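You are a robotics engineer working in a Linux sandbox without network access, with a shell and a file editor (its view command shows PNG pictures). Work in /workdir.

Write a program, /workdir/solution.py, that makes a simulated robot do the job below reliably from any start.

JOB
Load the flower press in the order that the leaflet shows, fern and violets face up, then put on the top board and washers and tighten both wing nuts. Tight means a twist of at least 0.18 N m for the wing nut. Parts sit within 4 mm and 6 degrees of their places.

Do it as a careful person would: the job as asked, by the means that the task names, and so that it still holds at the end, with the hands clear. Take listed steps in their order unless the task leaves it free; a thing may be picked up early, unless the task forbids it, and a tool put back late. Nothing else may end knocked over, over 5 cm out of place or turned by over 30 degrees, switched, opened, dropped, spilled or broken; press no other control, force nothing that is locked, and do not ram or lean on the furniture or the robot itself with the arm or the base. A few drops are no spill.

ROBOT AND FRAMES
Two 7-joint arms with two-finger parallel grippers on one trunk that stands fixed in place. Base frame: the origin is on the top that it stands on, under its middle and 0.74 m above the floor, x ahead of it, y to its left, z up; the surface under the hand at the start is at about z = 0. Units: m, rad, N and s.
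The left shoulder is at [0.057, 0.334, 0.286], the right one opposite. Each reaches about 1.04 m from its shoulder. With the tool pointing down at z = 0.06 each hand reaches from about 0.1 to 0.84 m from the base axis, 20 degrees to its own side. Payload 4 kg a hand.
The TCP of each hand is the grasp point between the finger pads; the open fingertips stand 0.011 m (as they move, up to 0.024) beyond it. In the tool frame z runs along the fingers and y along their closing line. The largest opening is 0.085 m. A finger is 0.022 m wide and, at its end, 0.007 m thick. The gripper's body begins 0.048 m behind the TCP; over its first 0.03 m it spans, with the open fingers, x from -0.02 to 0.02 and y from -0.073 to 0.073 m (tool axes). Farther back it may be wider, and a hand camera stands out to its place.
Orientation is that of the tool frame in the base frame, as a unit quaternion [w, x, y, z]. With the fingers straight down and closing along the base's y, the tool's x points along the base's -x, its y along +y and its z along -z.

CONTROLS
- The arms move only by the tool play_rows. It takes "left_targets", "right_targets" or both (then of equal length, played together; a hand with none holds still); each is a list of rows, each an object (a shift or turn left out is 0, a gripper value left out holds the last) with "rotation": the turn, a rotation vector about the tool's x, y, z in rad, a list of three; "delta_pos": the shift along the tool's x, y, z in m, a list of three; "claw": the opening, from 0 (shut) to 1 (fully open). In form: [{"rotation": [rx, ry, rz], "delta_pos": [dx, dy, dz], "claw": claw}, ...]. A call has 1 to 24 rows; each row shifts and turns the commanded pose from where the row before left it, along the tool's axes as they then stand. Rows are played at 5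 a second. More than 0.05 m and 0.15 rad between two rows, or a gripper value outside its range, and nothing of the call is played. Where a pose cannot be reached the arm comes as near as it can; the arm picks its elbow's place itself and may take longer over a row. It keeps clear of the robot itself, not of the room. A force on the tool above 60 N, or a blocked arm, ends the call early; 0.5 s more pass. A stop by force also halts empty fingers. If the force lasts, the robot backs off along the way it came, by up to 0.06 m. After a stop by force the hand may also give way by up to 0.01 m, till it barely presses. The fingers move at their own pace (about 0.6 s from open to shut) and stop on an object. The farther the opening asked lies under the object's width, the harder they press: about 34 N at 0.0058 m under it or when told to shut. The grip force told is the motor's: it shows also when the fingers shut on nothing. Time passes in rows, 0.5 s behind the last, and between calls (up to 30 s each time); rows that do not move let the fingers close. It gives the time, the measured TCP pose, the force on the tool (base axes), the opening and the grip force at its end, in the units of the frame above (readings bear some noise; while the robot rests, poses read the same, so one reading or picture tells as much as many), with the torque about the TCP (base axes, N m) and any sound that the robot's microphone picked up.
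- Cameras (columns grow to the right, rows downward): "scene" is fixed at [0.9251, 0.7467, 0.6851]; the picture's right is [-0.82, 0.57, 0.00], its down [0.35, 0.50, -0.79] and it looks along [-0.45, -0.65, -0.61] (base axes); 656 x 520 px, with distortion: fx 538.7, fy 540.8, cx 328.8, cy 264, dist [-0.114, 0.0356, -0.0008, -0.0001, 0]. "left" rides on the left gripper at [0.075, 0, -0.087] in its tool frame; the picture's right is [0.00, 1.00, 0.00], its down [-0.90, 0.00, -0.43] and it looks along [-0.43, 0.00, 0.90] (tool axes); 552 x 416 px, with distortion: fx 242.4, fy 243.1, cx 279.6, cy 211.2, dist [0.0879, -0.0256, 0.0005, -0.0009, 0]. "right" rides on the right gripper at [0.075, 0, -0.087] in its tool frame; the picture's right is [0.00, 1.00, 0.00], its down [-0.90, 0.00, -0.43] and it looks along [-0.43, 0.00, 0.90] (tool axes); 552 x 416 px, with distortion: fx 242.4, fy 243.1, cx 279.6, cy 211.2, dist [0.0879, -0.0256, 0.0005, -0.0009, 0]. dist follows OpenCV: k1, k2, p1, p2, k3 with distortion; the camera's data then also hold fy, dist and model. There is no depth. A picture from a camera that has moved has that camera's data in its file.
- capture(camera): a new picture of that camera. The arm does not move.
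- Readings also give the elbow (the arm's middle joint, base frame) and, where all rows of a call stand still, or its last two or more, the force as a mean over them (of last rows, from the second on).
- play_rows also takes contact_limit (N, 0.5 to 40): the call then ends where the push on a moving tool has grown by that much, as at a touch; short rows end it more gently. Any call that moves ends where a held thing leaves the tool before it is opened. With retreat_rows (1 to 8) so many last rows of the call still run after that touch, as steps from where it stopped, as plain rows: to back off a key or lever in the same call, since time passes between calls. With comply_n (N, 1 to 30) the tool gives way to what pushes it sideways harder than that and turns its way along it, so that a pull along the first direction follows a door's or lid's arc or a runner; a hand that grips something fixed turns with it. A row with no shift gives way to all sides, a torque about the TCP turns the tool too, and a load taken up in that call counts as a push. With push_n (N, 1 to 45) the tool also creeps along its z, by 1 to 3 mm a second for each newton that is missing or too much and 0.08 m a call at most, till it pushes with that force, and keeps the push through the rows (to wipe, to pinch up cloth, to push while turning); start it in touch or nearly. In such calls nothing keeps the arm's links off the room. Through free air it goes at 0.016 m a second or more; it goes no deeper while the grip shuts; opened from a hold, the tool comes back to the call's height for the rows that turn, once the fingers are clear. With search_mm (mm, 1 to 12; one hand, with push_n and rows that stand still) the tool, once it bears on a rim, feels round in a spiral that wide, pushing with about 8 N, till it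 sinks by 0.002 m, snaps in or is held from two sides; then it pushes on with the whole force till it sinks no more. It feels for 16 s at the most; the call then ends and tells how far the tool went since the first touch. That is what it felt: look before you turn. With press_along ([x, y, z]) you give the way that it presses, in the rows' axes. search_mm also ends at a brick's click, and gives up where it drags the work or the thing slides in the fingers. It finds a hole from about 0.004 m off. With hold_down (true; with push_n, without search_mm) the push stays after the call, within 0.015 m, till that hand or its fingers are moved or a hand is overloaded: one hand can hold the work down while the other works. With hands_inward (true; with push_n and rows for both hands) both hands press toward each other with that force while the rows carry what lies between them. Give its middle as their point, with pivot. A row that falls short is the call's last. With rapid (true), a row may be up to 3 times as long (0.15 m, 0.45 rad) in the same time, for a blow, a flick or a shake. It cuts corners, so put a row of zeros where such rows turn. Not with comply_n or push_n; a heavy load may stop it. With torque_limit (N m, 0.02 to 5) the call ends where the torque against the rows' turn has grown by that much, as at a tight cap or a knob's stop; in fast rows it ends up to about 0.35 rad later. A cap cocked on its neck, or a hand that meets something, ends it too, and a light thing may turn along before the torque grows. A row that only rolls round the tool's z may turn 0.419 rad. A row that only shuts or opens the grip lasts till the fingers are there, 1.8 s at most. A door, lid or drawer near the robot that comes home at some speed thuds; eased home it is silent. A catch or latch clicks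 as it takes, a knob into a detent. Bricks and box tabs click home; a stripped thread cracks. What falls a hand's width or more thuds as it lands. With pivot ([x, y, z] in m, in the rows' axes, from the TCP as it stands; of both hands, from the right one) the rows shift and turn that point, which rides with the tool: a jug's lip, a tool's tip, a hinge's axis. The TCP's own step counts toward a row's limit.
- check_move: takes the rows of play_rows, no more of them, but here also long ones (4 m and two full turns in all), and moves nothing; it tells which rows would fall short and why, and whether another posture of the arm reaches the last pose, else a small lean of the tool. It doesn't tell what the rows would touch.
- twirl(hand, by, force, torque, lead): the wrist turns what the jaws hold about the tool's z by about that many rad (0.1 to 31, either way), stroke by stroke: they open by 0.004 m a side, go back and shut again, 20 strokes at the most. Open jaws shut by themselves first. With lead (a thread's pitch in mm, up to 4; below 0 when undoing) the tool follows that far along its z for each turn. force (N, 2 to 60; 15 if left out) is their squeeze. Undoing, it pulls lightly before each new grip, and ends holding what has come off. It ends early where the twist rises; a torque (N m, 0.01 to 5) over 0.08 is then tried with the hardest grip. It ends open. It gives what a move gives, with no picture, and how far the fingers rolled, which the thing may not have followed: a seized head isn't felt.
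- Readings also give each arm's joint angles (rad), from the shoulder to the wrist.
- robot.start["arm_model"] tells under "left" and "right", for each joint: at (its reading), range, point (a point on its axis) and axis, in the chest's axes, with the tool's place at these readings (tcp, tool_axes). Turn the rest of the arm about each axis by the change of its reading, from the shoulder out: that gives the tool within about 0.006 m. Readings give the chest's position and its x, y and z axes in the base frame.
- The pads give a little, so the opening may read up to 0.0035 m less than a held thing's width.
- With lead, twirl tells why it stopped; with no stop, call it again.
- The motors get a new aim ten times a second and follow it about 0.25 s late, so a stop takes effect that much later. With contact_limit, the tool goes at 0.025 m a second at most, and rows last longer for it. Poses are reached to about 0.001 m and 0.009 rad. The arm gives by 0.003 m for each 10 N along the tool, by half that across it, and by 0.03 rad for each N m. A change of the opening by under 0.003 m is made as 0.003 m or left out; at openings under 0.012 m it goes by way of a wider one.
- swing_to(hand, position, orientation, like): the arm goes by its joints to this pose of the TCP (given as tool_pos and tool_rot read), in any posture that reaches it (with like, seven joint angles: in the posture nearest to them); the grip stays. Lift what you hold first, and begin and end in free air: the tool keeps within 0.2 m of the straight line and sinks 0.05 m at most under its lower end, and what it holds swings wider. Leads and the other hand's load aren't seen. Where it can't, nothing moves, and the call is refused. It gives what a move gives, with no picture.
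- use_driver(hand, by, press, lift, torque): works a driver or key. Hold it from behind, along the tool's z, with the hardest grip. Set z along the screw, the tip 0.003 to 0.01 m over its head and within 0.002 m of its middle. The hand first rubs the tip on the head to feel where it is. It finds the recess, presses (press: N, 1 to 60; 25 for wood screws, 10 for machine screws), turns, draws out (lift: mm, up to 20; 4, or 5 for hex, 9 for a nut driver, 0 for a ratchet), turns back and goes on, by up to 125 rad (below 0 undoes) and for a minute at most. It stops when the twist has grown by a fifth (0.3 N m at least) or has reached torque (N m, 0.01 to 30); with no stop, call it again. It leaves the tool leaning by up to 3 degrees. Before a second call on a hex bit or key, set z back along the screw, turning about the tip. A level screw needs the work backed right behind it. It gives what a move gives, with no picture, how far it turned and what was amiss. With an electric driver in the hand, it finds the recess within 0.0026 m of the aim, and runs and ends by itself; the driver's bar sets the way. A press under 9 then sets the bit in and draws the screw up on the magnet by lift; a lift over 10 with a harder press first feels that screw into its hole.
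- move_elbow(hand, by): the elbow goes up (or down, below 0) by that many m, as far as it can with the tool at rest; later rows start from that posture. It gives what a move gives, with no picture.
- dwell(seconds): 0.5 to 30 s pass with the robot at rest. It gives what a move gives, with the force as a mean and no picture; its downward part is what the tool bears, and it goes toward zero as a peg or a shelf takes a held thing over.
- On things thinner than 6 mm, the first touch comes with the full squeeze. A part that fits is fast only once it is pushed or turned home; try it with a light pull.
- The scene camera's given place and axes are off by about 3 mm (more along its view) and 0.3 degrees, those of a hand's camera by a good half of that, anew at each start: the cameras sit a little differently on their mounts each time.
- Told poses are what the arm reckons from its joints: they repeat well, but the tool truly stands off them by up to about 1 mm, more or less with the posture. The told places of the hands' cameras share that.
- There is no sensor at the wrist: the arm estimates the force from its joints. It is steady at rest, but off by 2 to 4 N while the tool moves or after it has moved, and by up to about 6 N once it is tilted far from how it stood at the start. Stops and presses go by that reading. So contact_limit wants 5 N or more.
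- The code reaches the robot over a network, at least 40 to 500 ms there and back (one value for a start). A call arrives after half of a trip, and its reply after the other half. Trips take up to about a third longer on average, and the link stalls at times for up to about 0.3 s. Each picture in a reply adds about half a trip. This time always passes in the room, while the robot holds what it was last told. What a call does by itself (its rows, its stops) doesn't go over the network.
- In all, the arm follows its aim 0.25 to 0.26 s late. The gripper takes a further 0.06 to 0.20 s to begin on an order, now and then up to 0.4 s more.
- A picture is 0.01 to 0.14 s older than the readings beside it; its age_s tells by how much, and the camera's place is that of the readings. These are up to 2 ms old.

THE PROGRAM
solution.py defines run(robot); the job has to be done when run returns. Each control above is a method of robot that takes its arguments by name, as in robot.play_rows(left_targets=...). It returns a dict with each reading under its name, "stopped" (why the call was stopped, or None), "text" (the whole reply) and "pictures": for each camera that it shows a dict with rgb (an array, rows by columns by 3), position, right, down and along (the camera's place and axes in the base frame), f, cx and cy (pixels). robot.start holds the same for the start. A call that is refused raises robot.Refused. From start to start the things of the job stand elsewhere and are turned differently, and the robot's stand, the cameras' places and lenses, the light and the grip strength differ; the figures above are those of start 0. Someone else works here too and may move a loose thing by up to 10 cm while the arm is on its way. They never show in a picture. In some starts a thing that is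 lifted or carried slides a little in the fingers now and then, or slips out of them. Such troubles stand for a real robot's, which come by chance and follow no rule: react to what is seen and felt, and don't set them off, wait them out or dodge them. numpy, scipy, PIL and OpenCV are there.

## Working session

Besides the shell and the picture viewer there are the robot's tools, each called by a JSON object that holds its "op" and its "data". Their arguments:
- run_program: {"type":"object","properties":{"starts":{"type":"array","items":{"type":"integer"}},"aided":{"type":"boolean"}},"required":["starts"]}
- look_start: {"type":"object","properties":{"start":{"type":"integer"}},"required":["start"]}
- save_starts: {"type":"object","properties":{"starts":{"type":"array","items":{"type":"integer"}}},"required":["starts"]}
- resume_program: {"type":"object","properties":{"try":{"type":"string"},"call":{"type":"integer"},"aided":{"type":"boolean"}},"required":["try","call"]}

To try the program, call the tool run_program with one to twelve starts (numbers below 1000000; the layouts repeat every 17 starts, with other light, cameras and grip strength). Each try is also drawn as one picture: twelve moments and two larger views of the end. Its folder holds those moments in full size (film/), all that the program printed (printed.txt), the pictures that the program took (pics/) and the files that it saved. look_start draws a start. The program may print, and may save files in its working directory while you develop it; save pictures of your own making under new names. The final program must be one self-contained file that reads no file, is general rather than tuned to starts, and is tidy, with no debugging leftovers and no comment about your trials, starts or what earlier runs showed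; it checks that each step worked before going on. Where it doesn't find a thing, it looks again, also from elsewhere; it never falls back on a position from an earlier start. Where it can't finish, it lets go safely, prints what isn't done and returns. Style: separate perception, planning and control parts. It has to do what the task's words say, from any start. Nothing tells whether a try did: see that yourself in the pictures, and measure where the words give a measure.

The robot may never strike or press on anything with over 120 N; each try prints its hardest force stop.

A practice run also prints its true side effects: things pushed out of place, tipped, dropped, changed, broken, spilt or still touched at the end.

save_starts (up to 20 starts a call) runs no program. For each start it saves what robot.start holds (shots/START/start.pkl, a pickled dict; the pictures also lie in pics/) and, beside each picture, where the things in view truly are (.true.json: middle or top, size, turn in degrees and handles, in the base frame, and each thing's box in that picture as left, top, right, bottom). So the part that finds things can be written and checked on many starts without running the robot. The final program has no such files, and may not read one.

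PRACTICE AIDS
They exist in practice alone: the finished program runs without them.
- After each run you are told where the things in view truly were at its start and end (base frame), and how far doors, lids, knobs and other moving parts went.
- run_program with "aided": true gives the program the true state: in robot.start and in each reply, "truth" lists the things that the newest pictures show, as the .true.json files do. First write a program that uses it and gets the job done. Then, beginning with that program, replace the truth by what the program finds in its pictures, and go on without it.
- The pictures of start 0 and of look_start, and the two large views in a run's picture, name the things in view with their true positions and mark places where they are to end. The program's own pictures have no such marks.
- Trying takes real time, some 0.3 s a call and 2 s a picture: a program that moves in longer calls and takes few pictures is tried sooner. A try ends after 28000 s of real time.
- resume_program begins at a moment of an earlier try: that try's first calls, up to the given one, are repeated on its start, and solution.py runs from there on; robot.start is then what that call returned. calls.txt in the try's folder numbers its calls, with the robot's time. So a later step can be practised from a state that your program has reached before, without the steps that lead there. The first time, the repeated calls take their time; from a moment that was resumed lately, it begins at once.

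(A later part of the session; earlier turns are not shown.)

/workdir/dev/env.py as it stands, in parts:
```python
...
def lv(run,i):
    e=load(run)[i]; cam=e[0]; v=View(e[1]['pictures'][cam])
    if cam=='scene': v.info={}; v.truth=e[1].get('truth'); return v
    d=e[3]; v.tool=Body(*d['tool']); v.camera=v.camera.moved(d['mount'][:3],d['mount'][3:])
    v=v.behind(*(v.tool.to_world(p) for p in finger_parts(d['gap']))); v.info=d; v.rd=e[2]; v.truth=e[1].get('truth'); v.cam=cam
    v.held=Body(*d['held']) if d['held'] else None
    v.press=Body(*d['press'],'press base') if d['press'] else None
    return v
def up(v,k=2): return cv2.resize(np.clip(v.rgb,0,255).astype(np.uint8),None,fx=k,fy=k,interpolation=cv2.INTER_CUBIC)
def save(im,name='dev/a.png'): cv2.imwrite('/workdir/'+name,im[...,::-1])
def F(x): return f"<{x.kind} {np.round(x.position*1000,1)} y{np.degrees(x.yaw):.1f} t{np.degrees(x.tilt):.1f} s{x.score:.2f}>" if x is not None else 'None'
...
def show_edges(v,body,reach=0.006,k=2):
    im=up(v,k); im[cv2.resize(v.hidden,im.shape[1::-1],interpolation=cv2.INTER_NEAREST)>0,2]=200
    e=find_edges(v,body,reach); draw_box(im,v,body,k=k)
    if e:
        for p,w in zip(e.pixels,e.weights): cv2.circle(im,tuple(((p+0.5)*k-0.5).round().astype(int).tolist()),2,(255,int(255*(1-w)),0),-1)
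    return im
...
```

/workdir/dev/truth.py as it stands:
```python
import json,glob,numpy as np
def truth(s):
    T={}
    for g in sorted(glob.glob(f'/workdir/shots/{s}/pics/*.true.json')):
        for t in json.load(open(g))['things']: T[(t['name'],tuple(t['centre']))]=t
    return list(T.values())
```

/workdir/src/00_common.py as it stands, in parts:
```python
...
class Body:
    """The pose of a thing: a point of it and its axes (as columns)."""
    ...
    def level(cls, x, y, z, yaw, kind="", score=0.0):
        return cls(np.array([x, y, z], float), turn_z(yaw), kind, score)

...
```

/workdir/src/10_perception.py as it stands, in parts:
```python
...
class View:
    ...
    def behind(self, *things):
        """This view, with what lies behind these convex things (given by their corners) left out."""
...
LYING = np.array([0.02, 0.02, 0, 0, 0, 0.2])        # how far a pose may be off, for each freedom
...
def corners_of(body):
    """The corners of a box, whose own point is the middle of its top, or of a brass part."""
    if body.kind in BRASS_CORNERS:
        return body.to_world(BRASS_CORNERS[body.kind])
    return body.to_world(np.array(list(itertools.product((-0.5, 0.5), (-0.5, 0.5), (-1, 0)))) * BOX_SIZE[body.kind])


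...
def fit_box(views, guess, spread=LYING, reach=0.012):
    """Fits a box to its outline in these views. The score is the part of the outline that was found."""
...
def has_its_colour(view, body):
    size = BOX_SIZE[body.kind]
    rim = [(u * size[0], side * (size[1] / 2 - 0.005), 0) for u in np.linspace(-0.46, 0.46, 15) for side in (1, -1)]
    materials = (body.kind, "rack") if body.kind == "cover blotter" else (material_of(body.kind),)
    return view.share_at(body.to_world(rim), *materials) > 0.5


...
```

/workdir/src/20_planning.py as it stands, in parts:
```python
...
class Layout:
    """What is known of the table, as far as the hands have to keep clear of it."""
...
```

```bash
cd /workdir && ls runs/031_start14; awk '$0 ~ /87[5-9]\.|88[0-6]\./' runs/031_start14/calls.txt | cut -c1-260 | head -14; sed -n 433,445p runs/031_start14/trace.txt | cut -c1-200; python3 -c "
exec(open('dev/env.py').read())
for i in (110,111,112,113):
    v=lv('031_start14',i); print(i,v.cam,{k:v.rd[k] for k in v.rd if 'tool_pos' in k or 'joint' in k or 'time' in k})
"
```

```text
calls.txt
film
film.png
log.pkl
pics
printed.txt
solution.py
states.pkl
trace.txt
634 875.8 s play_rows
635 876.6 s play_rows
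636 877.4 s play_rows
637 878.1 s play_rows
638 881.1 s play_rows
639 881.9 s play_rows
640 882.9 s play_rows
641 883.9 s play_rows
642 884.1 s check_move
 763.8 w 1913 tighten False 0 -> None ======
 763.8 w 1913 @call 589 tighten 1
 773.0 w 1923 begin  -> Opt(right [404.7  12.5 115. ][131.8   0.    0. ] c10) 
 773.0 w 1924 measure_press V110 -> True <press base [404.1  12.   20. ] y128.4 t0.0 r0 s1.00>
 778.0 w 1929 settle right [419.6 -90.5  82.6][ 83.4 -28.6  -0. ] -> None err [-0.2 -0.1 -0.4][-0.1  0.1  0.1]
 779.5 w 1931 lower right [419.6 -90.5  60.6][ 83.4 -28.6  -0. ] -> -0.0003 err [-0.1 -0.2 -0.3][-0.1  0.1 -0. ] F[-0.6, 2.7, 0.1]
 779.5 w 1931 steady_press 1 -> right 
 785.5 w 1938 begin  -> Opt(left [324.3 129.  154. ][120.   0.   0.] c0) 
 786.6 w 1940 seen_on_stud (V111,V112) wing nut 1 -> <wing nut [360.2  69.2  56.6] y-141.9 t0.0 r0 s0.69> 
 786.6 w 1940 measure_nut_on_stud left 1 -> <wing nut [360.2  69.2  56.6] y-141.9 t0.0 r0 s0.69> 
 790.4 w 1945 begin  -> Opt(left [360.2  69.2 118.5][218.1   0.    0. ] c4) 
 792.1 w 1947 settle left [360.2  69.2 100.5][218.1   0.    0. ] -> None err [ 0.2  0.1 -0.8][ 0.3 -0.1  0. ]
 793.9 w 1949 lower left [360.2  69.2  78.5][218.1   0.    0. ] -> 0.0003 err [-0.1 -0.2  0.3][ 0.3 -0.1  0. ] F[0.2, 0.0, 2.0]
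110 right {'time_s': 773.0, 'left_tool_pos': [0.3243, 0.6048, 0.3593], 'left_joint angles': [-0.354, 0.169, 0.56, 1.524, -0.096, 1.475, -0.934], 'right_tool_pos': [0.4054, 0.011, 0.1158], 'right_joint angles': [1.047, 0.642, 0.426, 1.663, -0.325, 0.906, -1.333], "left joints allow a turn about the tool's z of": [4.014, -2.967], "right joints allow a turn about the tool's z of": [2.269, -5.585]}
111 left {'time_s': 785.5, 'left_tool_pos': [0.3236, 0.1308, 0.1535], 'left_joint angles': [0.414, 0.291, -0.278, 2.1, 0.108, 0.764, 0.286], 'right_tool_pos': [0.4209, -0.0906, 0.061], 'right_joint angles': [0.386, 0.625, 0.171, 2.168, -1.332, 0.578, -0.716], "left joints allow a turn about the tool's z of": [4.014, -4.887], "right joints allow a turn about the tool's z of": [2.269, -6.283]}
112 left {'time_s': 786.6, 'left_tool_pos': [0.3597, 0.0682, 0.149], 'left_joint angles': [0.515, 0.429, -0.269, 1.897, 0.145, 0.838, 0.187], 'right_tool_pos': [0.421, -0.0906, 0.0611], 'right_joint angles': [0.386, 0.623, 0.171, 2.168, -1.33, 0.578, -0.717], "left joints allow a turn about the tool's z of": [3.84, -4.538], "right joints allow a turn about the tool's z of": [2.269, -6.283]}
113 right {'time_s': 890.5, 'left_tool_pos': [0.3241, 0.605, 0.3606], 'left_joint angles': [-0.068, 0.204, 0.932, 1.531, -0.164, 1.489, 0.176], 'right_tool_pos': [0.4049, 0.012, 0.1151], 'right_joint angles': [1.044, 0.644, 0.41, 1.658, -0.302, 0.904, -1.415], "left joints allow a turn about the tool's z of": [2.967, -4.014], "right joints allow a turn about the tool's z of": [2.269, -5.585]}
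```

```bash
cd /workdir && cat src/40_scout.py
```

```text
# ======================================================================================
# The job: looking for things
# ======================================================================================

STRAYING = 0.11                         # how far beyond the racks a lost thing is looked for
SURVEY_SPOTS = [np.array([x, y, 0.0]) for x in (0.45, 0.2, 0.7) for y in (0.0, 0.32, -0.32)]


class Scout:
    """Moves the cameras to find things, and keeps the layout up to date."""

    def __init__(self, robot, arms, layout):
        self.robot, self.arms, self.layout = robot, arms, layout
        self.brass = []                 # washers and nuts that still lie about

    def view_of(self, target, distance):
        options = [Option(arm, [viewpoint(target, distance, yaw, pitch)], cost=20 * abs(pitch - 0.3))
                   for arm in self.arms for yaw in ALL_YAWS[::2] for pitch in (0.44, 0.2, -0.1)]
        return begin(ranked(options)).arm.look()

    def overviews(self, near=SURVEY_SPOTS[0]):
        """Yields pictures of the table: the scene camera's, then the hands' from one place after another."""
        for arm in self.arms:
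            arm.park()
        yield View(self.robot.capture(camera="scene")["pictures"]["scene"])
        near = near * [1, 1, 0]
        others = [spot for spot in SURVEY_SPOTS if np.linalg.norm(spot - near) > 0.1]
        for spot in [near, *sorted(others, key=lambda spot: np.linalg.norm(spot - near))]:
            with suppress(NoWay):
                yield self.view_of(spot, 0.40 + 0.5 * self.layout.floor)

    def survey(self):
        """Finds the leaflet, the racks, the press and the layers. Returns the layers' order."""
        layout, order = self.layout, None
        kinds = [kind for kind, count in LAYER_COUNT.items() for _ in range(count)]
        for view in self.overviews():
            if order is None:
                leaflet = find_leaflet(view)
                if leaflet.score > 0.65:
                    layout.leaflet, layout.floor = leaflet, 0.0
                    reading, doubt = read_leaflet(view, leaflet, kinds)
                    order = reading if doubt < 3.5 else None
            self.note_boxes(view)
            if order and layout.press and len(layout.racks) == 2:
                return order
        raise Trouble("the leaflet, the press or a rack is not to be seen")

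    def note_boxes(self, view):
        layout = self.layout
        for rack in find_boxes(view, layout.leaflet, "rack", RACK_SIZE[2], 2, (*LAYER_SIZE, "wood", "dark")):
            if rack.score > 0.68 and all(apart(rack, known) > 0.2 for known in layout.racks):
                layout.racks.append(fit_box([view], rack))
        if layout.press is None:
            for press in find_boxes(view, layout.leaflet, "press base", BASE_SIZE[2], 3):
                if press.score > 0.68 and not self.rack_under(press):
                    layout.press = fit_box([view], press)
                    break
        for kind, count in LAYER_COUNT.items():
            for layer in find_boxes(view, layout.leaflet, kind, RAIL_TOP + LAYER_SIZE[kind][2], count + 2):
                known = [other for other in layout.layers if other.kind == kind]
                if (layer.score > 0.5 and self.rack_under(layer) and len(known) < count
                        and all(apart(layer, other) > 0.04 for other in layout.layers)):
                    layer = fit_box([view], layer)
                    layout.layers += [layer] if layer.score > 0.4 else []
        for rack in layout.racks:
            if sum(rack.to_local(layer.position)[0] for layer in layout.layers if self.rack_under(layer) is rack) < 0:
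                rack.axes = rack.axes @ turn_z(np.pi)

    def rack_under(self, thing):
        return next((rack for rack in self.layout.racks
                     if (np.abs(rack.to_local(thing.position)[:2]) < np.array(RACK_SIZE[:2]) / 2).all()), None)

    def calibrate(self, arm):
        """Learns how a hand's camera sits, by looking at the press from two opposite sides."""
        for _ in range(3):
            press = self.layout.press
            lookouts = [press_lookout(press, press.yaw + turned) for turned in (0, np.pi)] + cross_lookouts(press)[:2]
            option = begin(ranked([Option(arm, [a, b], cost=30 * np.cos(a[3] - b[3]))
                                   for a, b in itertools.permutations(lookouts, 2)]))
            views = [arm.look()]
            arm.travel(option.free[1])
            views.append(arm.look())
            found = [recognise_box([view], self.layout.leaflet, press, LYING + [0, 0, 0.005, 0, 0, 0]) for view in views]
            if all(found) and apart(*found) < 0.012:
                guess = Body.level(*found[1].position[:2], BASE_SIZE[2], found[1].yaw, press.kind)
                arm.mount = fit_mount(views, guess)
                self.layout.press = fit_box(views, guess)
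                return
            self.search_press()
        raise Trouble("the press base is not to be seen from close by")

    def search_press(self):
        layout = self.layout
        for view in self.overviews(layout.press.position):
            found = find_boxes(view, layout.leaflet, "press base", BASE_SIZE[2], 3, map(material_of, layout.stack))
            found = [press for press in found if press.score > 0.55 and apart(press, layout.press) < 0.15]
            if found:
                layout.press = Body.level(*found[0].position, layout.press.yaw + wrap(found[0].yaw - layout.press.yaw, np.pi),
                                          "press base")
                return
        raise Trouble("the press is not to be seen")

    def measure_press(self, view):
        """Updates the press's place from a view from above. Returns whether the view was good for that."""
        layout, before = self.layout, self.layout.press
        closed = "top board" in layout.stack

        def fitted(guess):
            layout.press = Body.level(*guess.position, before.yaw + wrap(guess.yaw - before.yaw, np.pi), before.kind)
            covered = ([layout.space_of("wing nut", end) for end in (0, 1)] if closed
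                       else [corners_of(layout.top_of_press)] * bool(layout.stack))
            guess = Body(layout.press.position, layout.press.axes, "closed press" if closed else before.kind)
            press = fit_box([view.behind(*covered)], guess, LYING + [0, 0, 0.0005, 0, 0, 0], 0.006)
            layout.press = Body.level(*press.position[:2], BASE_SIZE[2], press.yaw, before.kind, press.score)
            return press.score > 0.6

        if fitted(before):
            return apart(layout.press, before) < 0.004 or fitted(layout.press)
        nearby = find_boxes(view, layout.leaflet, before.kind, BASE_SIZE[2], 2, map(material_of, layout.stack))
        if not any(apart(guess, before) < 0.14 and fitted(guess) for guess in nearby):
            layout.press = before
        return False

    def view_press(self):
        press = self.layout.press
        return begin(ranked([Option(arm, [press_lookout(press, press.yaw + turned)], gap=0.07)
                             for arm in self.arms for turned in (0, np.pi)])).arm.look()

    def locate_press(self):
        """Measures the press with an empty hand's camera. Returns the last view."""
        for _ in range(4):
            before, view = self.layout.press, self.view_press()
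            if self.measure_press(view):
                return view
            if self.layout.press is before:
                self.search_press()
        raise Trouble("the press is not to be seen from close by")

    def note_stacked(self, view, kind):
        """Adds a layer of this kind to the stack if the view shows it lying flat on top. Returns whether it does."""
        layout, press = self.layout, self.layout.press
        layout.stack.append(kind)
        check = has_its_colour if kind == "top board" else lies_at
        if self.measure_press(view) and check(view, layout.top_of_press):
            return True
        layout.stack.pop()
        layout.press = press
        return False

    def pinpoint_stud(self, view, end, has_washer):
        """Corrects the closed press's place by a close view of one stud, or of the washer on it."""
        layout = self.layout
        guess = stud = layout.seat("stud", STUD_TOP, end)
        if has_washer:
            guess = layout.seat("washer", layout.stack_top, end)
            patch = Patch(view.behind(corners_of(stud)), middle_of(guess))
        else:
            patch = Patch(view, middle_of(stud), steel_evidence)
        found = refine_brass([patch], guess, np.array([0.001, 0.001, 0, 0, 0, 0]))
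        if found.score > 0.4 and apart(found, guess) < 0.0025:
            layout.press.position = layout.press.position + found.position - guess.position
        return found

    def search_layer(self, kind, near):
        """Yields places where a layer of this kind may lie, other than the known ones."""
        layout = self.layout
        tried = [layer for layer in layout.layers if layer.kind == kind]
        for view in self.overviews(near):
            found = [box for top in (0.01, 0.045) for box in find_boxes(view, layout.leaflet, kind, top, 5)]
            for layer in sorted(found, key=lambda layer: -layer.score):
                offsets = [np.cross(other.position - view.eye, unit(layer.position - view.eye)) for other in tried]
                if (layer.score > 0.45 and layout.overhang(layer.position) < STRAYING
                        and all(np.linalg.norm(offset) > 0.02 for offset in offsets)):
                    tried.append(layer)
                    yield layer

    def examine_layer(self, guess):
        """Measures a layer that may lie anyhow, from two places."""
        options = []
        for yaw in guess.yaw + ALL_YAWS[::3]:
            middle, aside = viewpoint(guess.position + 0.05 * heading(yaw), 0.28, yaw, 0.2), heading(yaw + np.pi / 2)
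            options += [Option(arm, [shifted(middle, side * aside) for side in (0.05, -0.05)], gap=MAX_GAP)
                        for arm in self.arms]
        option = begin(ranked(options))
        views = [option.arm.look()]
        option.arm.travel(option.free[1])
        layer = find_fallen(views + [option.arm.look()], self.layout.leaflet, guess)
        if layer is None:
            raise NotThere(f"no {guess.kind} lies where one was expected")
        return layer

    def brass_spots(self, view, height=0.012):
        """Leads to the loose brass parts that a view shows on the table, on the racks and on the top board."""
        layout, board = self.layout, self.layout.top_of_press
        grounds = ("table", "rack", *LAYER_SIZE)
        view = view.behind(*layout.fitted_spaces())
        spots = [spot for spot in find_brass(view.behind(corners_of(board)), layout.leaflet, height, grounds)
                 if layout.overhang(spot.position) < STRAYING * (spot.score > 0.65) + 0.01]
        if view.tool:
            spots += [spot for spot in find_brass(view, layout.leaflet, layout.stack_top + 0.005, (*grounds, "wood"))
                      if box_distance(spot.position, board, [0.1, 0.032, 0.02]) < 0]
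        return spots

    def note_brass(self, view, dismissed=()):
        """Adds what this view shows to the leads, but for places that are known or have been looked at."""
        self.brass += [spot for spot in self.brass_spots(view)
                       if spot.score > 0.4 and all(apart(spot, known) > 0.02 for known in [*self.brass, *dismissed])]

    def survey_racks(self):
        """Measures the emptied racks from close by and notes the brass parts on and round them."""
        for index, rack in enumerate(self.layout.racks):
            with suppress(NoWay):
                view = self.view_of(rack.to_world([-0.05, 0, 0]), 0.36)
                rack = fit_box([view], rack, reach=0.02)
                if rack.score > 0.4:
                    self.layout.racks[index] = rack
                self.note_brass(view)

    def search_brass(self, kind, near):
        """Yields places where a washer or a wing nut may lie: those on the press first, then the likeliest."""
        def rank(spot):
            on_press = spot.position[2] > BASE_SIZE[2]
            return (spot.kind != kind) - 2 * on_press - spot.score + np.linalg.norm(spot.position - near)

        tried = []
        for view in itertools.chain([None], self.overviews(near)):
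            if view:
                self.note_brass(view, tried)
            for spot in sorted(self.brass, key=rank):
                if spot in self.brass and spot not in tried and (spot.kind == kind or isinstance(spot, Lead)):
                    tried.append(spot)
                    yield spot
```

```bash
cd /workdir && for s in 2 10; do echo == $s; grep -n "!!" runs/031_start$s/trace.txt | sed 's/ w *[0-9]* / /' | cut -c1-200; done; grep -n "does not lie flat" -B8 -A5 runs/031_start10/trace.txt | sed 's/ w *[0-9]* / /' | cut -c1-200
```

```text
== 2
118: 205.2 !! load_layer False cover blotter Trouble the cover blotter does not lie flat on the stack
265: 455.2 !! begin  NoWay no arm can get there
267: 470.1 !! begin  NoWay no arm can get there
268: 470.1 !! begin  NoWay no arm can get there
269: 470.1 !! begin  NoWay no arm can get there
270: 470.1 !! begin  NoWay no arm can get there
271: 470.1 !! begin  NoWay no arm can get there
272: 470.1 !! begin  NoWay no arm can get there
273: 470.1 !! begin  NoWay no arm can get there
274: 470.1 !! begin  NoWay no arm can get there
275: 470.1 !! begin  NoWay no arm can get there
276: 470.1 !! begin  NoWay no arm can get there
277: 470.1 !! put_on_stud False wing nut Trouble the next part is nowhere to be seen or out of reach
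336: 612.4 !! settle left [399.5 175.3 134.5][-90.  -45.8  -0.1] Trouble the left arm was stopped: stopped in row 1 (right hand): the held thing left the tool; the commanded pose is now the measured o
337: 612.4 !! take_over left [399.6 150.1 110.1][-90.  -45.8  -0.1] 0.0360 Trouble the left arm was stopped: stopped in row 1 (right hand): the held thing left the tool; the commanded pose is now the 
338: 612.4 !! hand_over right Trouble the left arm was stopped: stopped in row 1 (right hand): the held thing left the tool; the commanded pose is now the measured one
339: 612.4 !! put_on_stud True wing nut Trouble the left arm was stopped: stopped in row 1 (right hand): the held thing left the tool; the commanded pose is now the measured one
340: 612.4 !! watch_held right BadGrip the wing nut does not sit in the fingers as it should
352: 635.6 !! measure_brass right <wing nut [286.1 244.3  13.3] y-40.1 t90.0 r0 s0.92> [280.7 237.8  93.3][315.   0.   0.] NotThere no brass part lies where one was expected
== 10
63: 140.4 !! load_layer False cover blotter Trouble the cover blotter does not lie flat on the stack
219: 399.7 !! close_on left Grasp([ 171.9 -290.6   26.3][49.7 20.   0. ] feel=False c102) Trouble the fingers did not shut on it squarely
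220: 399.7 !! lift  Trouble the fingers did not shut on it squarely
221: 399.7 !! put_on_stud False wing nut Trouble the fingers did not shut on it squarely
333: 631.3 !! begin  NoWay no arm can get there
334: 631.3 !! tighten False 1 NoWay no arm can get there
55- 128.8 watch_held left -> (V14,0.0009) <cover blotter [ 0.7  0.  14.1] y180.0 t179.9 r-0 s0.91> p0.1
56- 128.8 measure_press V14 -> True <press base [445.5  21.4  20. ] y45.1 t0.0 r0 s1.00>
57- 133.1 watch_held left -> (V15,0.0002) <cover blotter [ 0.7  0.  14.1] y179.9 t179.7 r-0 s0.97> p0.0
58- 134.2 settle left [446.   21.9  85.1][45.1  0.   0. ] -> None err [0.5 0.1 0.1][-0.   0.1 -0.2]
59- 137.5 lower left [446.   21.9  46.8][45.1  0.   0. ] -> 0.0003 err [0.7 0.6 0.3][ 0.1 -0.2  0. ] F[-1.6, 0.8, 0.8]
60- 137.5 has_gone_on left 0.0003 -> True 
61- 140.4 measure_press V16 -> False <press base [445.5  21.4  20. ] y45.1 t0.0 r0 s1.00>
62- 140.4 note_stacked V16 cover blotter -> False 
63: 140.4 !! load_layer False cover blotter Trouble the cover blotter does not lie flat on the stack
64- 142.4 begin  -> Opt(left [445.5  21.4 115. ][45.1  0.   0. ] c0) 
65- 142.4 measure_press V17 -> False <press base [445.5  21.4  20. ] y45.1 t0.0 r0 s1.00>
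66- 142.4 note_stacked V17 cover blotter -> False 
67- 152.3 begin  -> Opt(left [426.8  82.5 181. ][45.  11.5  0. ] c0) 
68- 153.9 find_fallen (V19,V20) <leaflet [320.8 147.7   0. ] y47.3 t60.0 r0 s0.88> <cover blotter [435.  20.  10.] y45.0 t0.0 r0 s0.90> -> <cover blotter [445.2  21.1  26.8] y45.3 t0.0 r0 s0.98> 
```

```bash
cd /workdir && sed -n 110,120p runs/031_start2/trace.txt | cut -c1-160; sed -n 258,266p runs/031_start2/trace.txt | cut -c1-220; sed -n 278,290p runs/031_start2/trace.txt | cut -c1-220;  sed -n 326,336p runs/031_start10/trace.txt | cut -c1-220; python3 -c "
exec(open('dev/env.py').read())
v=lv('031_start10',16); L=Layout(); L.press=v.press; L.stack=v.info['stack']+['cover blotter']
cov=v.behind(corners_of(L.top_of_press))
p=fit_box([cov],v.press,LYING+[0,0,0.0005,0,0,0],0.006); print(F(p))
save(np.hstack([up(v,1.5),show_edges(cov,v.press,k=1.5)]))
"; sed -n '/^def find_edges/,/^def recognise_box/p' src/10_perception.py
```

```text
 193.8 w  364 watch_held right -> (V26,0.0013) <cover blotter [ 0.2  0.  15. ] y-179.8 t179.6 r0 s0.90> p-0.1
 193.8 w  364 measure_press V26 -> True <press base [401.8  20.9  20. ] y135.1 t0.0 r0 s0.91>
 197.9 w  375 watch_held right -> (V27,0.0006) <cover blotter [ 0.3  0.1 14.6] y-179.9 t179.2 r-0 s1.00> p0.0
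 199.6 w  378 settle right [401.6  21.2  85.6][135.2   0.   -0. ] -> None err [0.4 0.2 0.2][-0.2  0.  -0.1]
 202.3 w  384 lower right [401.6  21.2  53.2][135.2   0.   -0. ] -> -0.0005 err [-0.3 -0.6 -0.5][-0.2  0.  -0.1] F[-1.0, -0.8, 0.8]
 202.3 w  384 has_gone_on right -0.0005 -> True 
 205.2 w  390 measure_press V28 -> True <press base [402.3  20.9  20. ] y134.9 t0.0 r0 s0.89>
 205.2 w  390 note_stacked V28 cover blotter -> False 
 205.2 w  390 !! load_layer False cover blotter Trouble the cover blotter does not lie flat on the stack
 206.9 w  391 begin  -> Opt(right [401.8  20.9 115. ][135.1   0.    0. ] c0) 
 206.9 w  392 measure_press V29 -> True <press base [402.2  20.8  20. ] y134.9 t0.0 r0 s0.89>
 441.3 w  851 begin  -> Opt(right [ 58.7 162.3  88.1][300.   20.1   0. ] c14) 
 441.3 w  852 brass_spots V72 0.0120 -> (<wing nut [ 26.  234.5   3.5] y0.0 t0.0 r0 s0.99>) 
 442.7 w  856 measure_brass right <wing nut [ 13.9 240.    3.5] y0.0 t0.0 r0 s0.99> [ 25.  220.7  88.1][300.   20.1   0. ] -> <wing nut [ 34.5 237.3   7.2] y-76.0 t91.0 r0 s0.92> 
 442.7 w  861     move_elbow None 
 453.7 w  869 begin  -> Opt(right [100.9 225.3  93.5][-256.   -11.6    0. ] c42) 
 453.7 w  870 brass_spots V74 0.0070 -> (<wing nut [ 25.6 233.8  -1.5] y0.0 t0.0 r0 s0.97>) 
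 455.2 w  873 measure_brass right <wing nut [ 34.5 237.3   7.2] y-76.0 t91.0 r0 s0.92> [ 30.4 218.8  90.6][-256.   -11.6    0. ] -> <wing nut [ 34.4 237.8   7. ] y-75.1 t88.9 r3 s0.90> 
 455.2 w  882 !! begin  NoWay no arm can get there
 455.2 w  901     move_elbow None 
 504.3 w 1022 begin  -> Opt(right [404.1  22.1 115. ][135.5   0.    0. ] c0) 
 504.3 w 1023 measure_press V76 -> True <press base [403.   20.1  20. ] y135.0 t0.0 r0 s0.84>
 504.3 w 1023 seen_on_stud (V76) wing nut 0 -> None 
 504.3 w 1023 brass_spots V76 -> () 
 508.9 w 1028 begin  -> Opt(right [-35.  221.4 103.3][120.  -20.1   0. ] c16) 
 508.9 w 1029 brass_spots V77 0.0072 -> (<wing nut [ 26.3 234.1  -1.3] y0.0 t0.0 r0 s0.99>) 
 511.0 w 1032 measure_brass right <wing nut [ 34.4 237.8   7. ] y-75.1 t88.9 r3 s0.90> [ 37.3 216.3  83.2][120.  -20.1   0. ] -> <wing nut [ 34.7 237.7   7.4] y103.9 t92.5 r-2 s0.87> 
 517.5 w 1044 begin  -> Opt(right [ 22.5 232.5  82.1][130.  -17.2   0. ] c31) 
 520.0 w 1046 lower right [ 22.5 232.5  22.1][130.  -17.2   0. ] -> 0.0006 err [0.1 0.2 0.6][-0.  -0.1 -0. ] F[-0.1, -2.6, 1.5]
 524.9 w 1051 sweep right [ 22.5 232.5  22.1][130.  -17.2   0. ] [ -9.7 205.5  22.1][130.  -17.2   0. ] -> None 
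 527.2 w 1054 begin  -> Opt(right [ 13.9 146.7  92.1][180.   0.   0.] c6) 
 527.2 w 1055 brass_spots V79 0.0071 -> (<wing nut [  6.7 217.6  -1.4] y0.0 t0.0 r0 s1.00>) 
 528.6 w 1058 measure_brass right <wing nut [ 12.2 218.8   7.4] y103.9 t92.5 r-2 s0.87> [  3.9 216.7  87.1][180.   0.   0.] -> <wing nut [ 12.6 221.8  11.5] y-60.4 t119.4 r4 s0.84> 
 619.5 w 1169     move_elbow None 
 622.8 w 1171 settle left [343.  -16.7  82.6][ 29.9 -28.6  -0. ] -> None err [-0.1 -0.5  0.2][-0.3 -0.2  0.1]
 624.4 w 1173 lower left [343.  -16.7  60.6][ 29.9 -28.6  -0. ] -> 0.0000 err [-0.   0.1  0. ][-0.3 -0.2 -0. ] F[-2.0, 1.2, 0.2]
 624.4 w 1173 steady_press 1 -> left 
 629.3 w 1179 begin  -> Opt(right [496.3   3.  154. ][270.   0.   0.] c0) 
 631.3 w 1183 seen_on_stud (V89,V90) wing nut 1 -> <wing nut [496.2  71.2  56.3] y137.1 t0.0 r0 s0.68> 
 631.3 w 1183 measure_nut_on_stud right 1 -> <wing nut [496.2  71.2  56.3] y137.1 t0.0 r0 s0.68> 
 631.3 w 1185 !! begin  NoWay no arm can get there
 631.3 w 1185 !! tighten False 1 NoWay no arm can get there
 640.3 w 1195 begin  -> Opt(left [445.3  22.2 115. ][44.9  0.   0. ] c0) 
 640.3 w 1196 measure_press V91 -> True <press base [444.6  21.4  20. ] y44.9 t0.0 r0 s0.97>
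<press base [444.9  21.6  20. ] y45.1 t0.0 s0.55>
def find_edges(view, body, reach):
    """Searches across the expected outline, within reach, for the edge of the box's own colour."""
    points, outward = box_outline(body.kind, body.to_local(view.eye))
    seen = view.sees(body.to_world(points), 3)
    points, outward = points[seen], outward[seen]
    if len(points) < 8:
        return None
    pixels = view.project(body.to_world(points))
    along = unit(view.project(body.to_world(points + 0.001 * np.cross(UP, outward))) - pixels)
    normals = along[:, ::-1] * [1, -1]
    normals *= np.sign(((view.project(body.to_world(points + 0.001 * outward)) - pixels) * normals).sum(axis=1))[:, None]

    span = max(2.0, reach / view.pixel_size(body.position))
    offsets = np.arange(-span - 4, span + 4, 0.5)
    lines = pixels[:, None] + offsets[:, None] * normals[:, None]
    colours = np.mean([pixel_values(view.rgb, lines + aside * along[:, None]) for aside in (-1.5, -0.5, 0.5, 1.5)], 0)
    inner = body.to_world(np.maximum(points, [-1, -1, 0]) - 0.005 * outward)
    inner = inner[view.sees(inner)] if view.sees(inner).sum() > 4 else inner
    own = np.median(tone_of(pixel_values(view.rgb, view.project(inner))), axis=0)
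    difference = tone_of(colours) - own
    alike = np.exp(-0.5 * ((difference / [0.09, 0.11, 0.45]) ** 2).sum(axis=-1))
    if BOX_SIZE[body.kind] is BASE_SIZE:
        alike[difference[..., 2] < -0.15] = 1.0     # its shaded sides
    slope = np.linalg.norm(ndimage.gaussian_filter1d(colours, 1.2, axis=1, order=1), axis=-1)
    merit = (slope * np.roll(alike, 5, axis=1) * (1 - 0.7 * np.roll(alike, -5, axis=1))
             * (slope >= ndimage.maximum_filter1d(slope, 3, axis=1)) * np.exp(-0.5 * (offsets / span) ** 2))
    rows, best = np.arange(len(points)), merit[:, 5:-5].argmax(axis=1) + 5
    before, peak, after = (slope[rows, best + shift] for shift in (-1, 0, 1))
    found = offsets[best] + np.clip(0.25 * (after - before) / np.maximum(2 * peak - before - after, 1e-6), -0.5, 0.5)
    found += BLOOM * np.sign((colours[rows, best + 4] - colours[rows, best - 4]).sum(axis=1))
    return Edges(view, points, outward[:, 0] != 0, pixels + found[:, None] * normals, normals,
                 np.minimum(1.0, merit[rows, best] / 1.2))


def best_change(misses, spread, tolerance):
    """The change of the freedoms that best cancels misses(change), heeding their spread and not strays."""
    free = spread > 0

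    def change(scaled):
        return np.eye(len(spread))[free].T @ scaled * spread

    def residuals(scaled):
        errors, weights = misses(change(scaled))
        return np.concatenate([weights * np.sign(errors) * np.sqrt(np.log1p((errors / tolerance) ** 2)), scaled])

    return change(least_squares(residuals, np.zeros(free.sum()), method="lm", diff_step=None, xtol=1e-4).x)


def fit_box(views, guess, spread=LYING, reach=0.012):
    """Fits a box to its outline in these views. The score is the part of the outline that was found."""
    body, edges = guess, []
    for stage in (1.0, 0.6, 0.3, 0.1):
        edges = [found for found in (find_edges(view, body, reach * stage) for view in views) if found]
        if not edges:
            return Body(guess.position, guess.axes, guess.kind, 0.0)
        weights = np.concatenate([found.weights for found in edges])
        change = best_change(lambda c: (np.concatenate([found.misses(guess.moved(c[:3], c[3:])) for found in edges]),
                                        weights), spread, 0.4 + 2.5 * stage)
        body = guess.moved(change[:3], change[3:])
    hits = np.concatenate([(np.abs(found.misses(body)) < 1.2) * found.weights for found in edges])
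    on_end = np.concatenate([found.on_end for found in edges])
    body.score = min(hits[part].sum() / max(part.sum(), least) for part, least in ((on_end, 8), (~on_end, 14)))
    return body


def lies_at(view, expected):
    """Whether the view shows this box within a few millimetres of where it is expected."""
    box = fit_box([view], expected, np.array([0.004, 0.004, 0.003, 0.015, 0.06, 0.04]), 0.006)
    error = np.abs(corners_of(box) - corners_of(expected)).max(axis=0)
    return bool(box.score > 0.5 and has_its_colour(view, box) and (error < [0.004, 0.004, 0.005]).all())


def has_its_colour(view, body):
    size = BOX_SIZE[body.kind]
    rim = [(u * size[0], side * (size[1] / 2 - 0.005), 0) for u in np.linspace(-0.46, 0.46, 15) for side in (1, -1)]
    materials = (body.kind, "rack") if body.kind == "cover blotter" else (material_of(body.kind),)
    return view.share_at(body.to_world(rim), *materials) > 0.5


def recognise_box(views, leaflet, guess, spread=LYING, under=()):
```

View /workdir/dev/a.png

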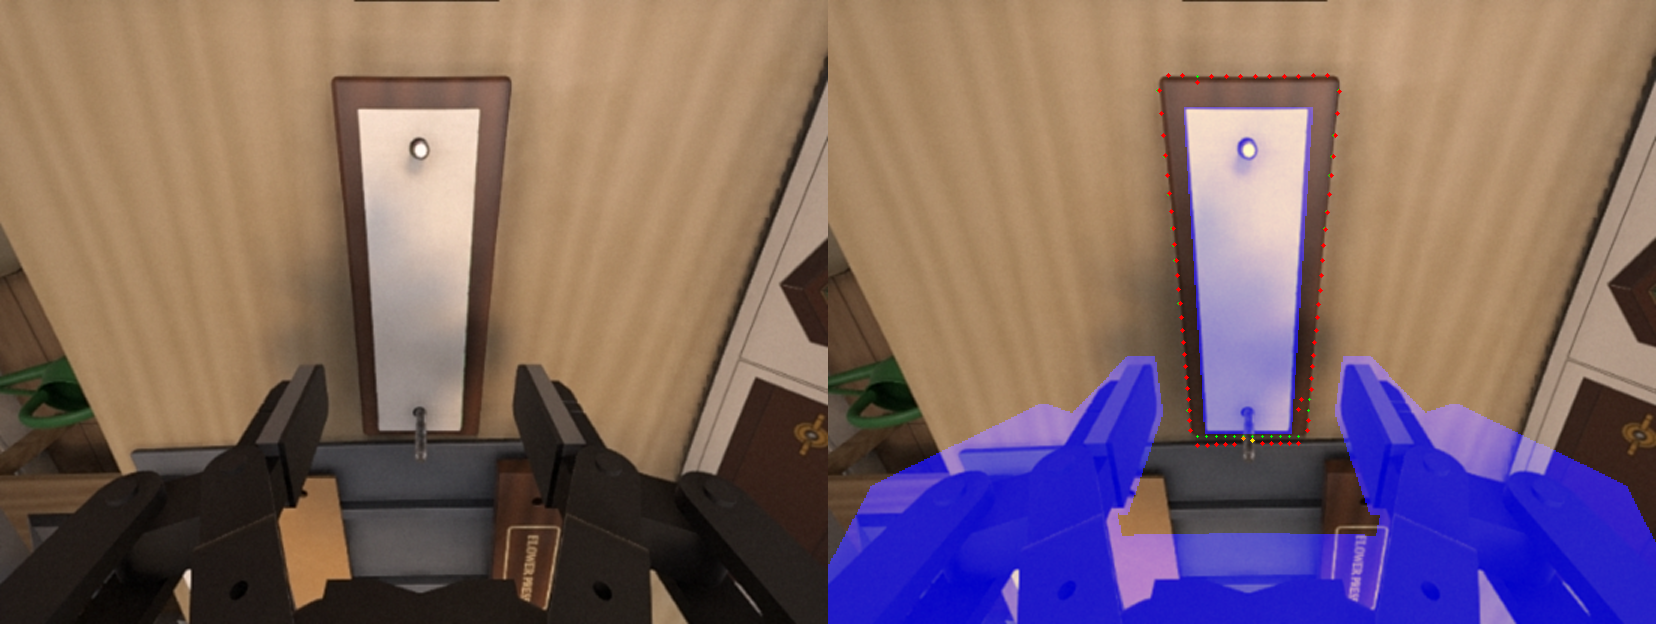

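```bash
cd /workdir && python3 -c "
exec(open('dev/env.py').read())
v=lv('031_start2',28); L=Layout(); L.press=Body.level(0.4023,0.0209,0.02,np.radians(134.9),'press base'); L.stack=v.info['stack']+['cover blotter']
e=L.top_of_press; box=fit_box([v],e,np.array([0.004,0.004,0.003,0.015,0.06,0.04]),0.006); print(F(e),F(box),has_its_colour(v,box),np.abs(corners_of(box)-corners_of(e)).max(axis=0)*1000)
print([ (t['name'],t['centre']) for t in v.truth if 'cover' in t['name']])
save(np.hstack([up(v,1.5),show_edges(v,e,k=1.5)]))
"; grep -n "def share_at" -A14 src/10_perception.py; grep -n "MATERIALS\b" -A22 src/10_perception.py | head -60
```

```text
<cover blotter [402.3  20.9  33.4] y134.9 t0.0 s0.00> <cover blotter [401.7  20.8  37. ] y135.0 t1.6 s0.94> True [0.8  0.39 6.02]
[('cover blotter', [0.403, 0.022, 0.026]), ('cover blotter', [0.402, 0.021, 0.033])]
117:    def share_at(self, points, *materials):
118-        points = points[self.sees(points)]
119-        return pixel_values(self.share(*materials), self.project(points)).mean() if len(points) else 0.0
120-
121-
122-def finger_parts(gap):
123-    """The corners of the fingers' pads and links, in tool axes."""
124-    tip, inner = fingertip_depth(gap), gap / 2
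125-    pad = [(x, inner + y, tip + z) for x in (-0.011, 0.011)
126-           for y, z in ((0, 0), (0.007, 0), (0, -0.038), (0.014, -0.034))]
127-    link = [(x, y, z) for x in (-0.019, 0.019)
128-            for y, z in ((inner + 0.002, tip - 0.040), (inner + 0.016, tip - 0.034), (0.012, -0.070),
129-                         (inner + 0.034, tip - 0.055), (0.070, -0.070))]
130-    palm = [(x, y, z) for x, z in ((0.019, -0.048), (-0.019, -0.048), (0.037, -0.078)) for y in (0, 0.035)]
131-    return [np.array(part) * [1, side, 1] for part in (pad, link, palm) for side in (1, -1)]
8:MATERIALS = [("table", 0.15, 0.26, 4.98), ("rack", 0.01, 0.02, 4.62), ("wood", 0.27, 0.16, 4.38),
9-             ("vent card", 0.26, 0.43, 4.90), ("cover blotter", 0.03, 0.05, 5.40),
10-             ("fern blotter", -0.19, 0.34, 5.06), ("fern blotter", -0.33, 0.42, 4.35),
11-             ("violet blotter", 0.29, -0.05, 5.28), ("violet blotter", 0.30, -0.50, 4.55),
12-             ("brass", 0.27, 0.85, 4.40), ("dark", 0.06, 0.10, 3.20)]
13:MATERIAL_TONES = np.array([row[1:] for row in MATERIALS], np.float32)
14-TONE_SPREAD = np.array([0.05, 0.06, 0.24], np.float32)
15-WORK_AREA = np.array([[-0.10, -0.70], [0.95, 0.70]])
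16-
17-
18-def tone_of(colours):
19-    logs = np.log(colours + 4)
20-    return np.stack([logs[..., 0] - logs[..., 1], logs[..., 1] - logs[..., 2], logs.mean(axis=-1)], axis=-1)
21-
22-
23-def material_costs(tones):
24-    return (((tones[..., None, :] - MATERIAL_TONES) / TONE_SPREAD) ** 2).sum(axis=-1)
25-
26-
27-def material_of(kind):
28-    return "wood" if kind in ("top board", "press base", "closed press") else kind
29-
30-
31-def pixel_values(image, pixels):
32-    flat = pixels.reshape(-1, 2).astype(np.float32)
33-    padded = np.resize(flat, (-(-len(flat) // 1024), 1024, 2))
34-    values = cv2.remap(image, padded, None, cv2.INTER_LINEAR, borderMode=cv2.BORDER_REPLICATE)
35-    return values.reshape(-1, *image.shape[2:])[:len(flat)].reshape(*pixels.shape[:-1], *image.shape[2:])
--
115:        return self.shares[..., [row[0] in materials for row in MATERIALS]].sum(axis=-1)
116-
117-    def share_at(self, points, *materials):
118-        points = points[self.sees(points)]
119-        return pixel_values(self.share(*materials), self.project(points)).mean() if len(points) else 0.0
120-
121-
122-def finger_parts(gap):
123-    """The corners of the fingers' pads and links, in tool axes."""
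124-    tip, inner = fingertip_depth(gap), gap / 2
125-    pad = [(x, inner + y, tip + z) for x in (-0.011, 0.011)
126-           for y, z in ((0, 0), (0.007, 0), (0, -0.038), (0.014, -0.034))]
127-    link = [(x, y, z) for x in (-0.019, 0.019)
128-            for y, z in ((inner + 0.002, tip - 0.040), (inner + 0.016, tip - 0.034), (0.012, -0.070),
129-                         (inner + 0.034, tip - 0.055), (0.070, -0.070))]
130-    palm = [(x, y, z) for x, z in ((0.019, -0.048), (-0.019, -0.048), (0.037, -0.078)) for y in (0, 0.035)]
131-    return [np.array(part) * [1, side, 1] for part in (pad, link, palm) for side in (1, -1)]
132-
133-
134-def ground_grid(step, height):
135-    x, y = np.meshgrid(*(np.arange(low, high, step) for low, high in WORK_AREA.T))
136-    return np.stack([x, y, np.full_like(x, height)], axis=-1)
137-
```

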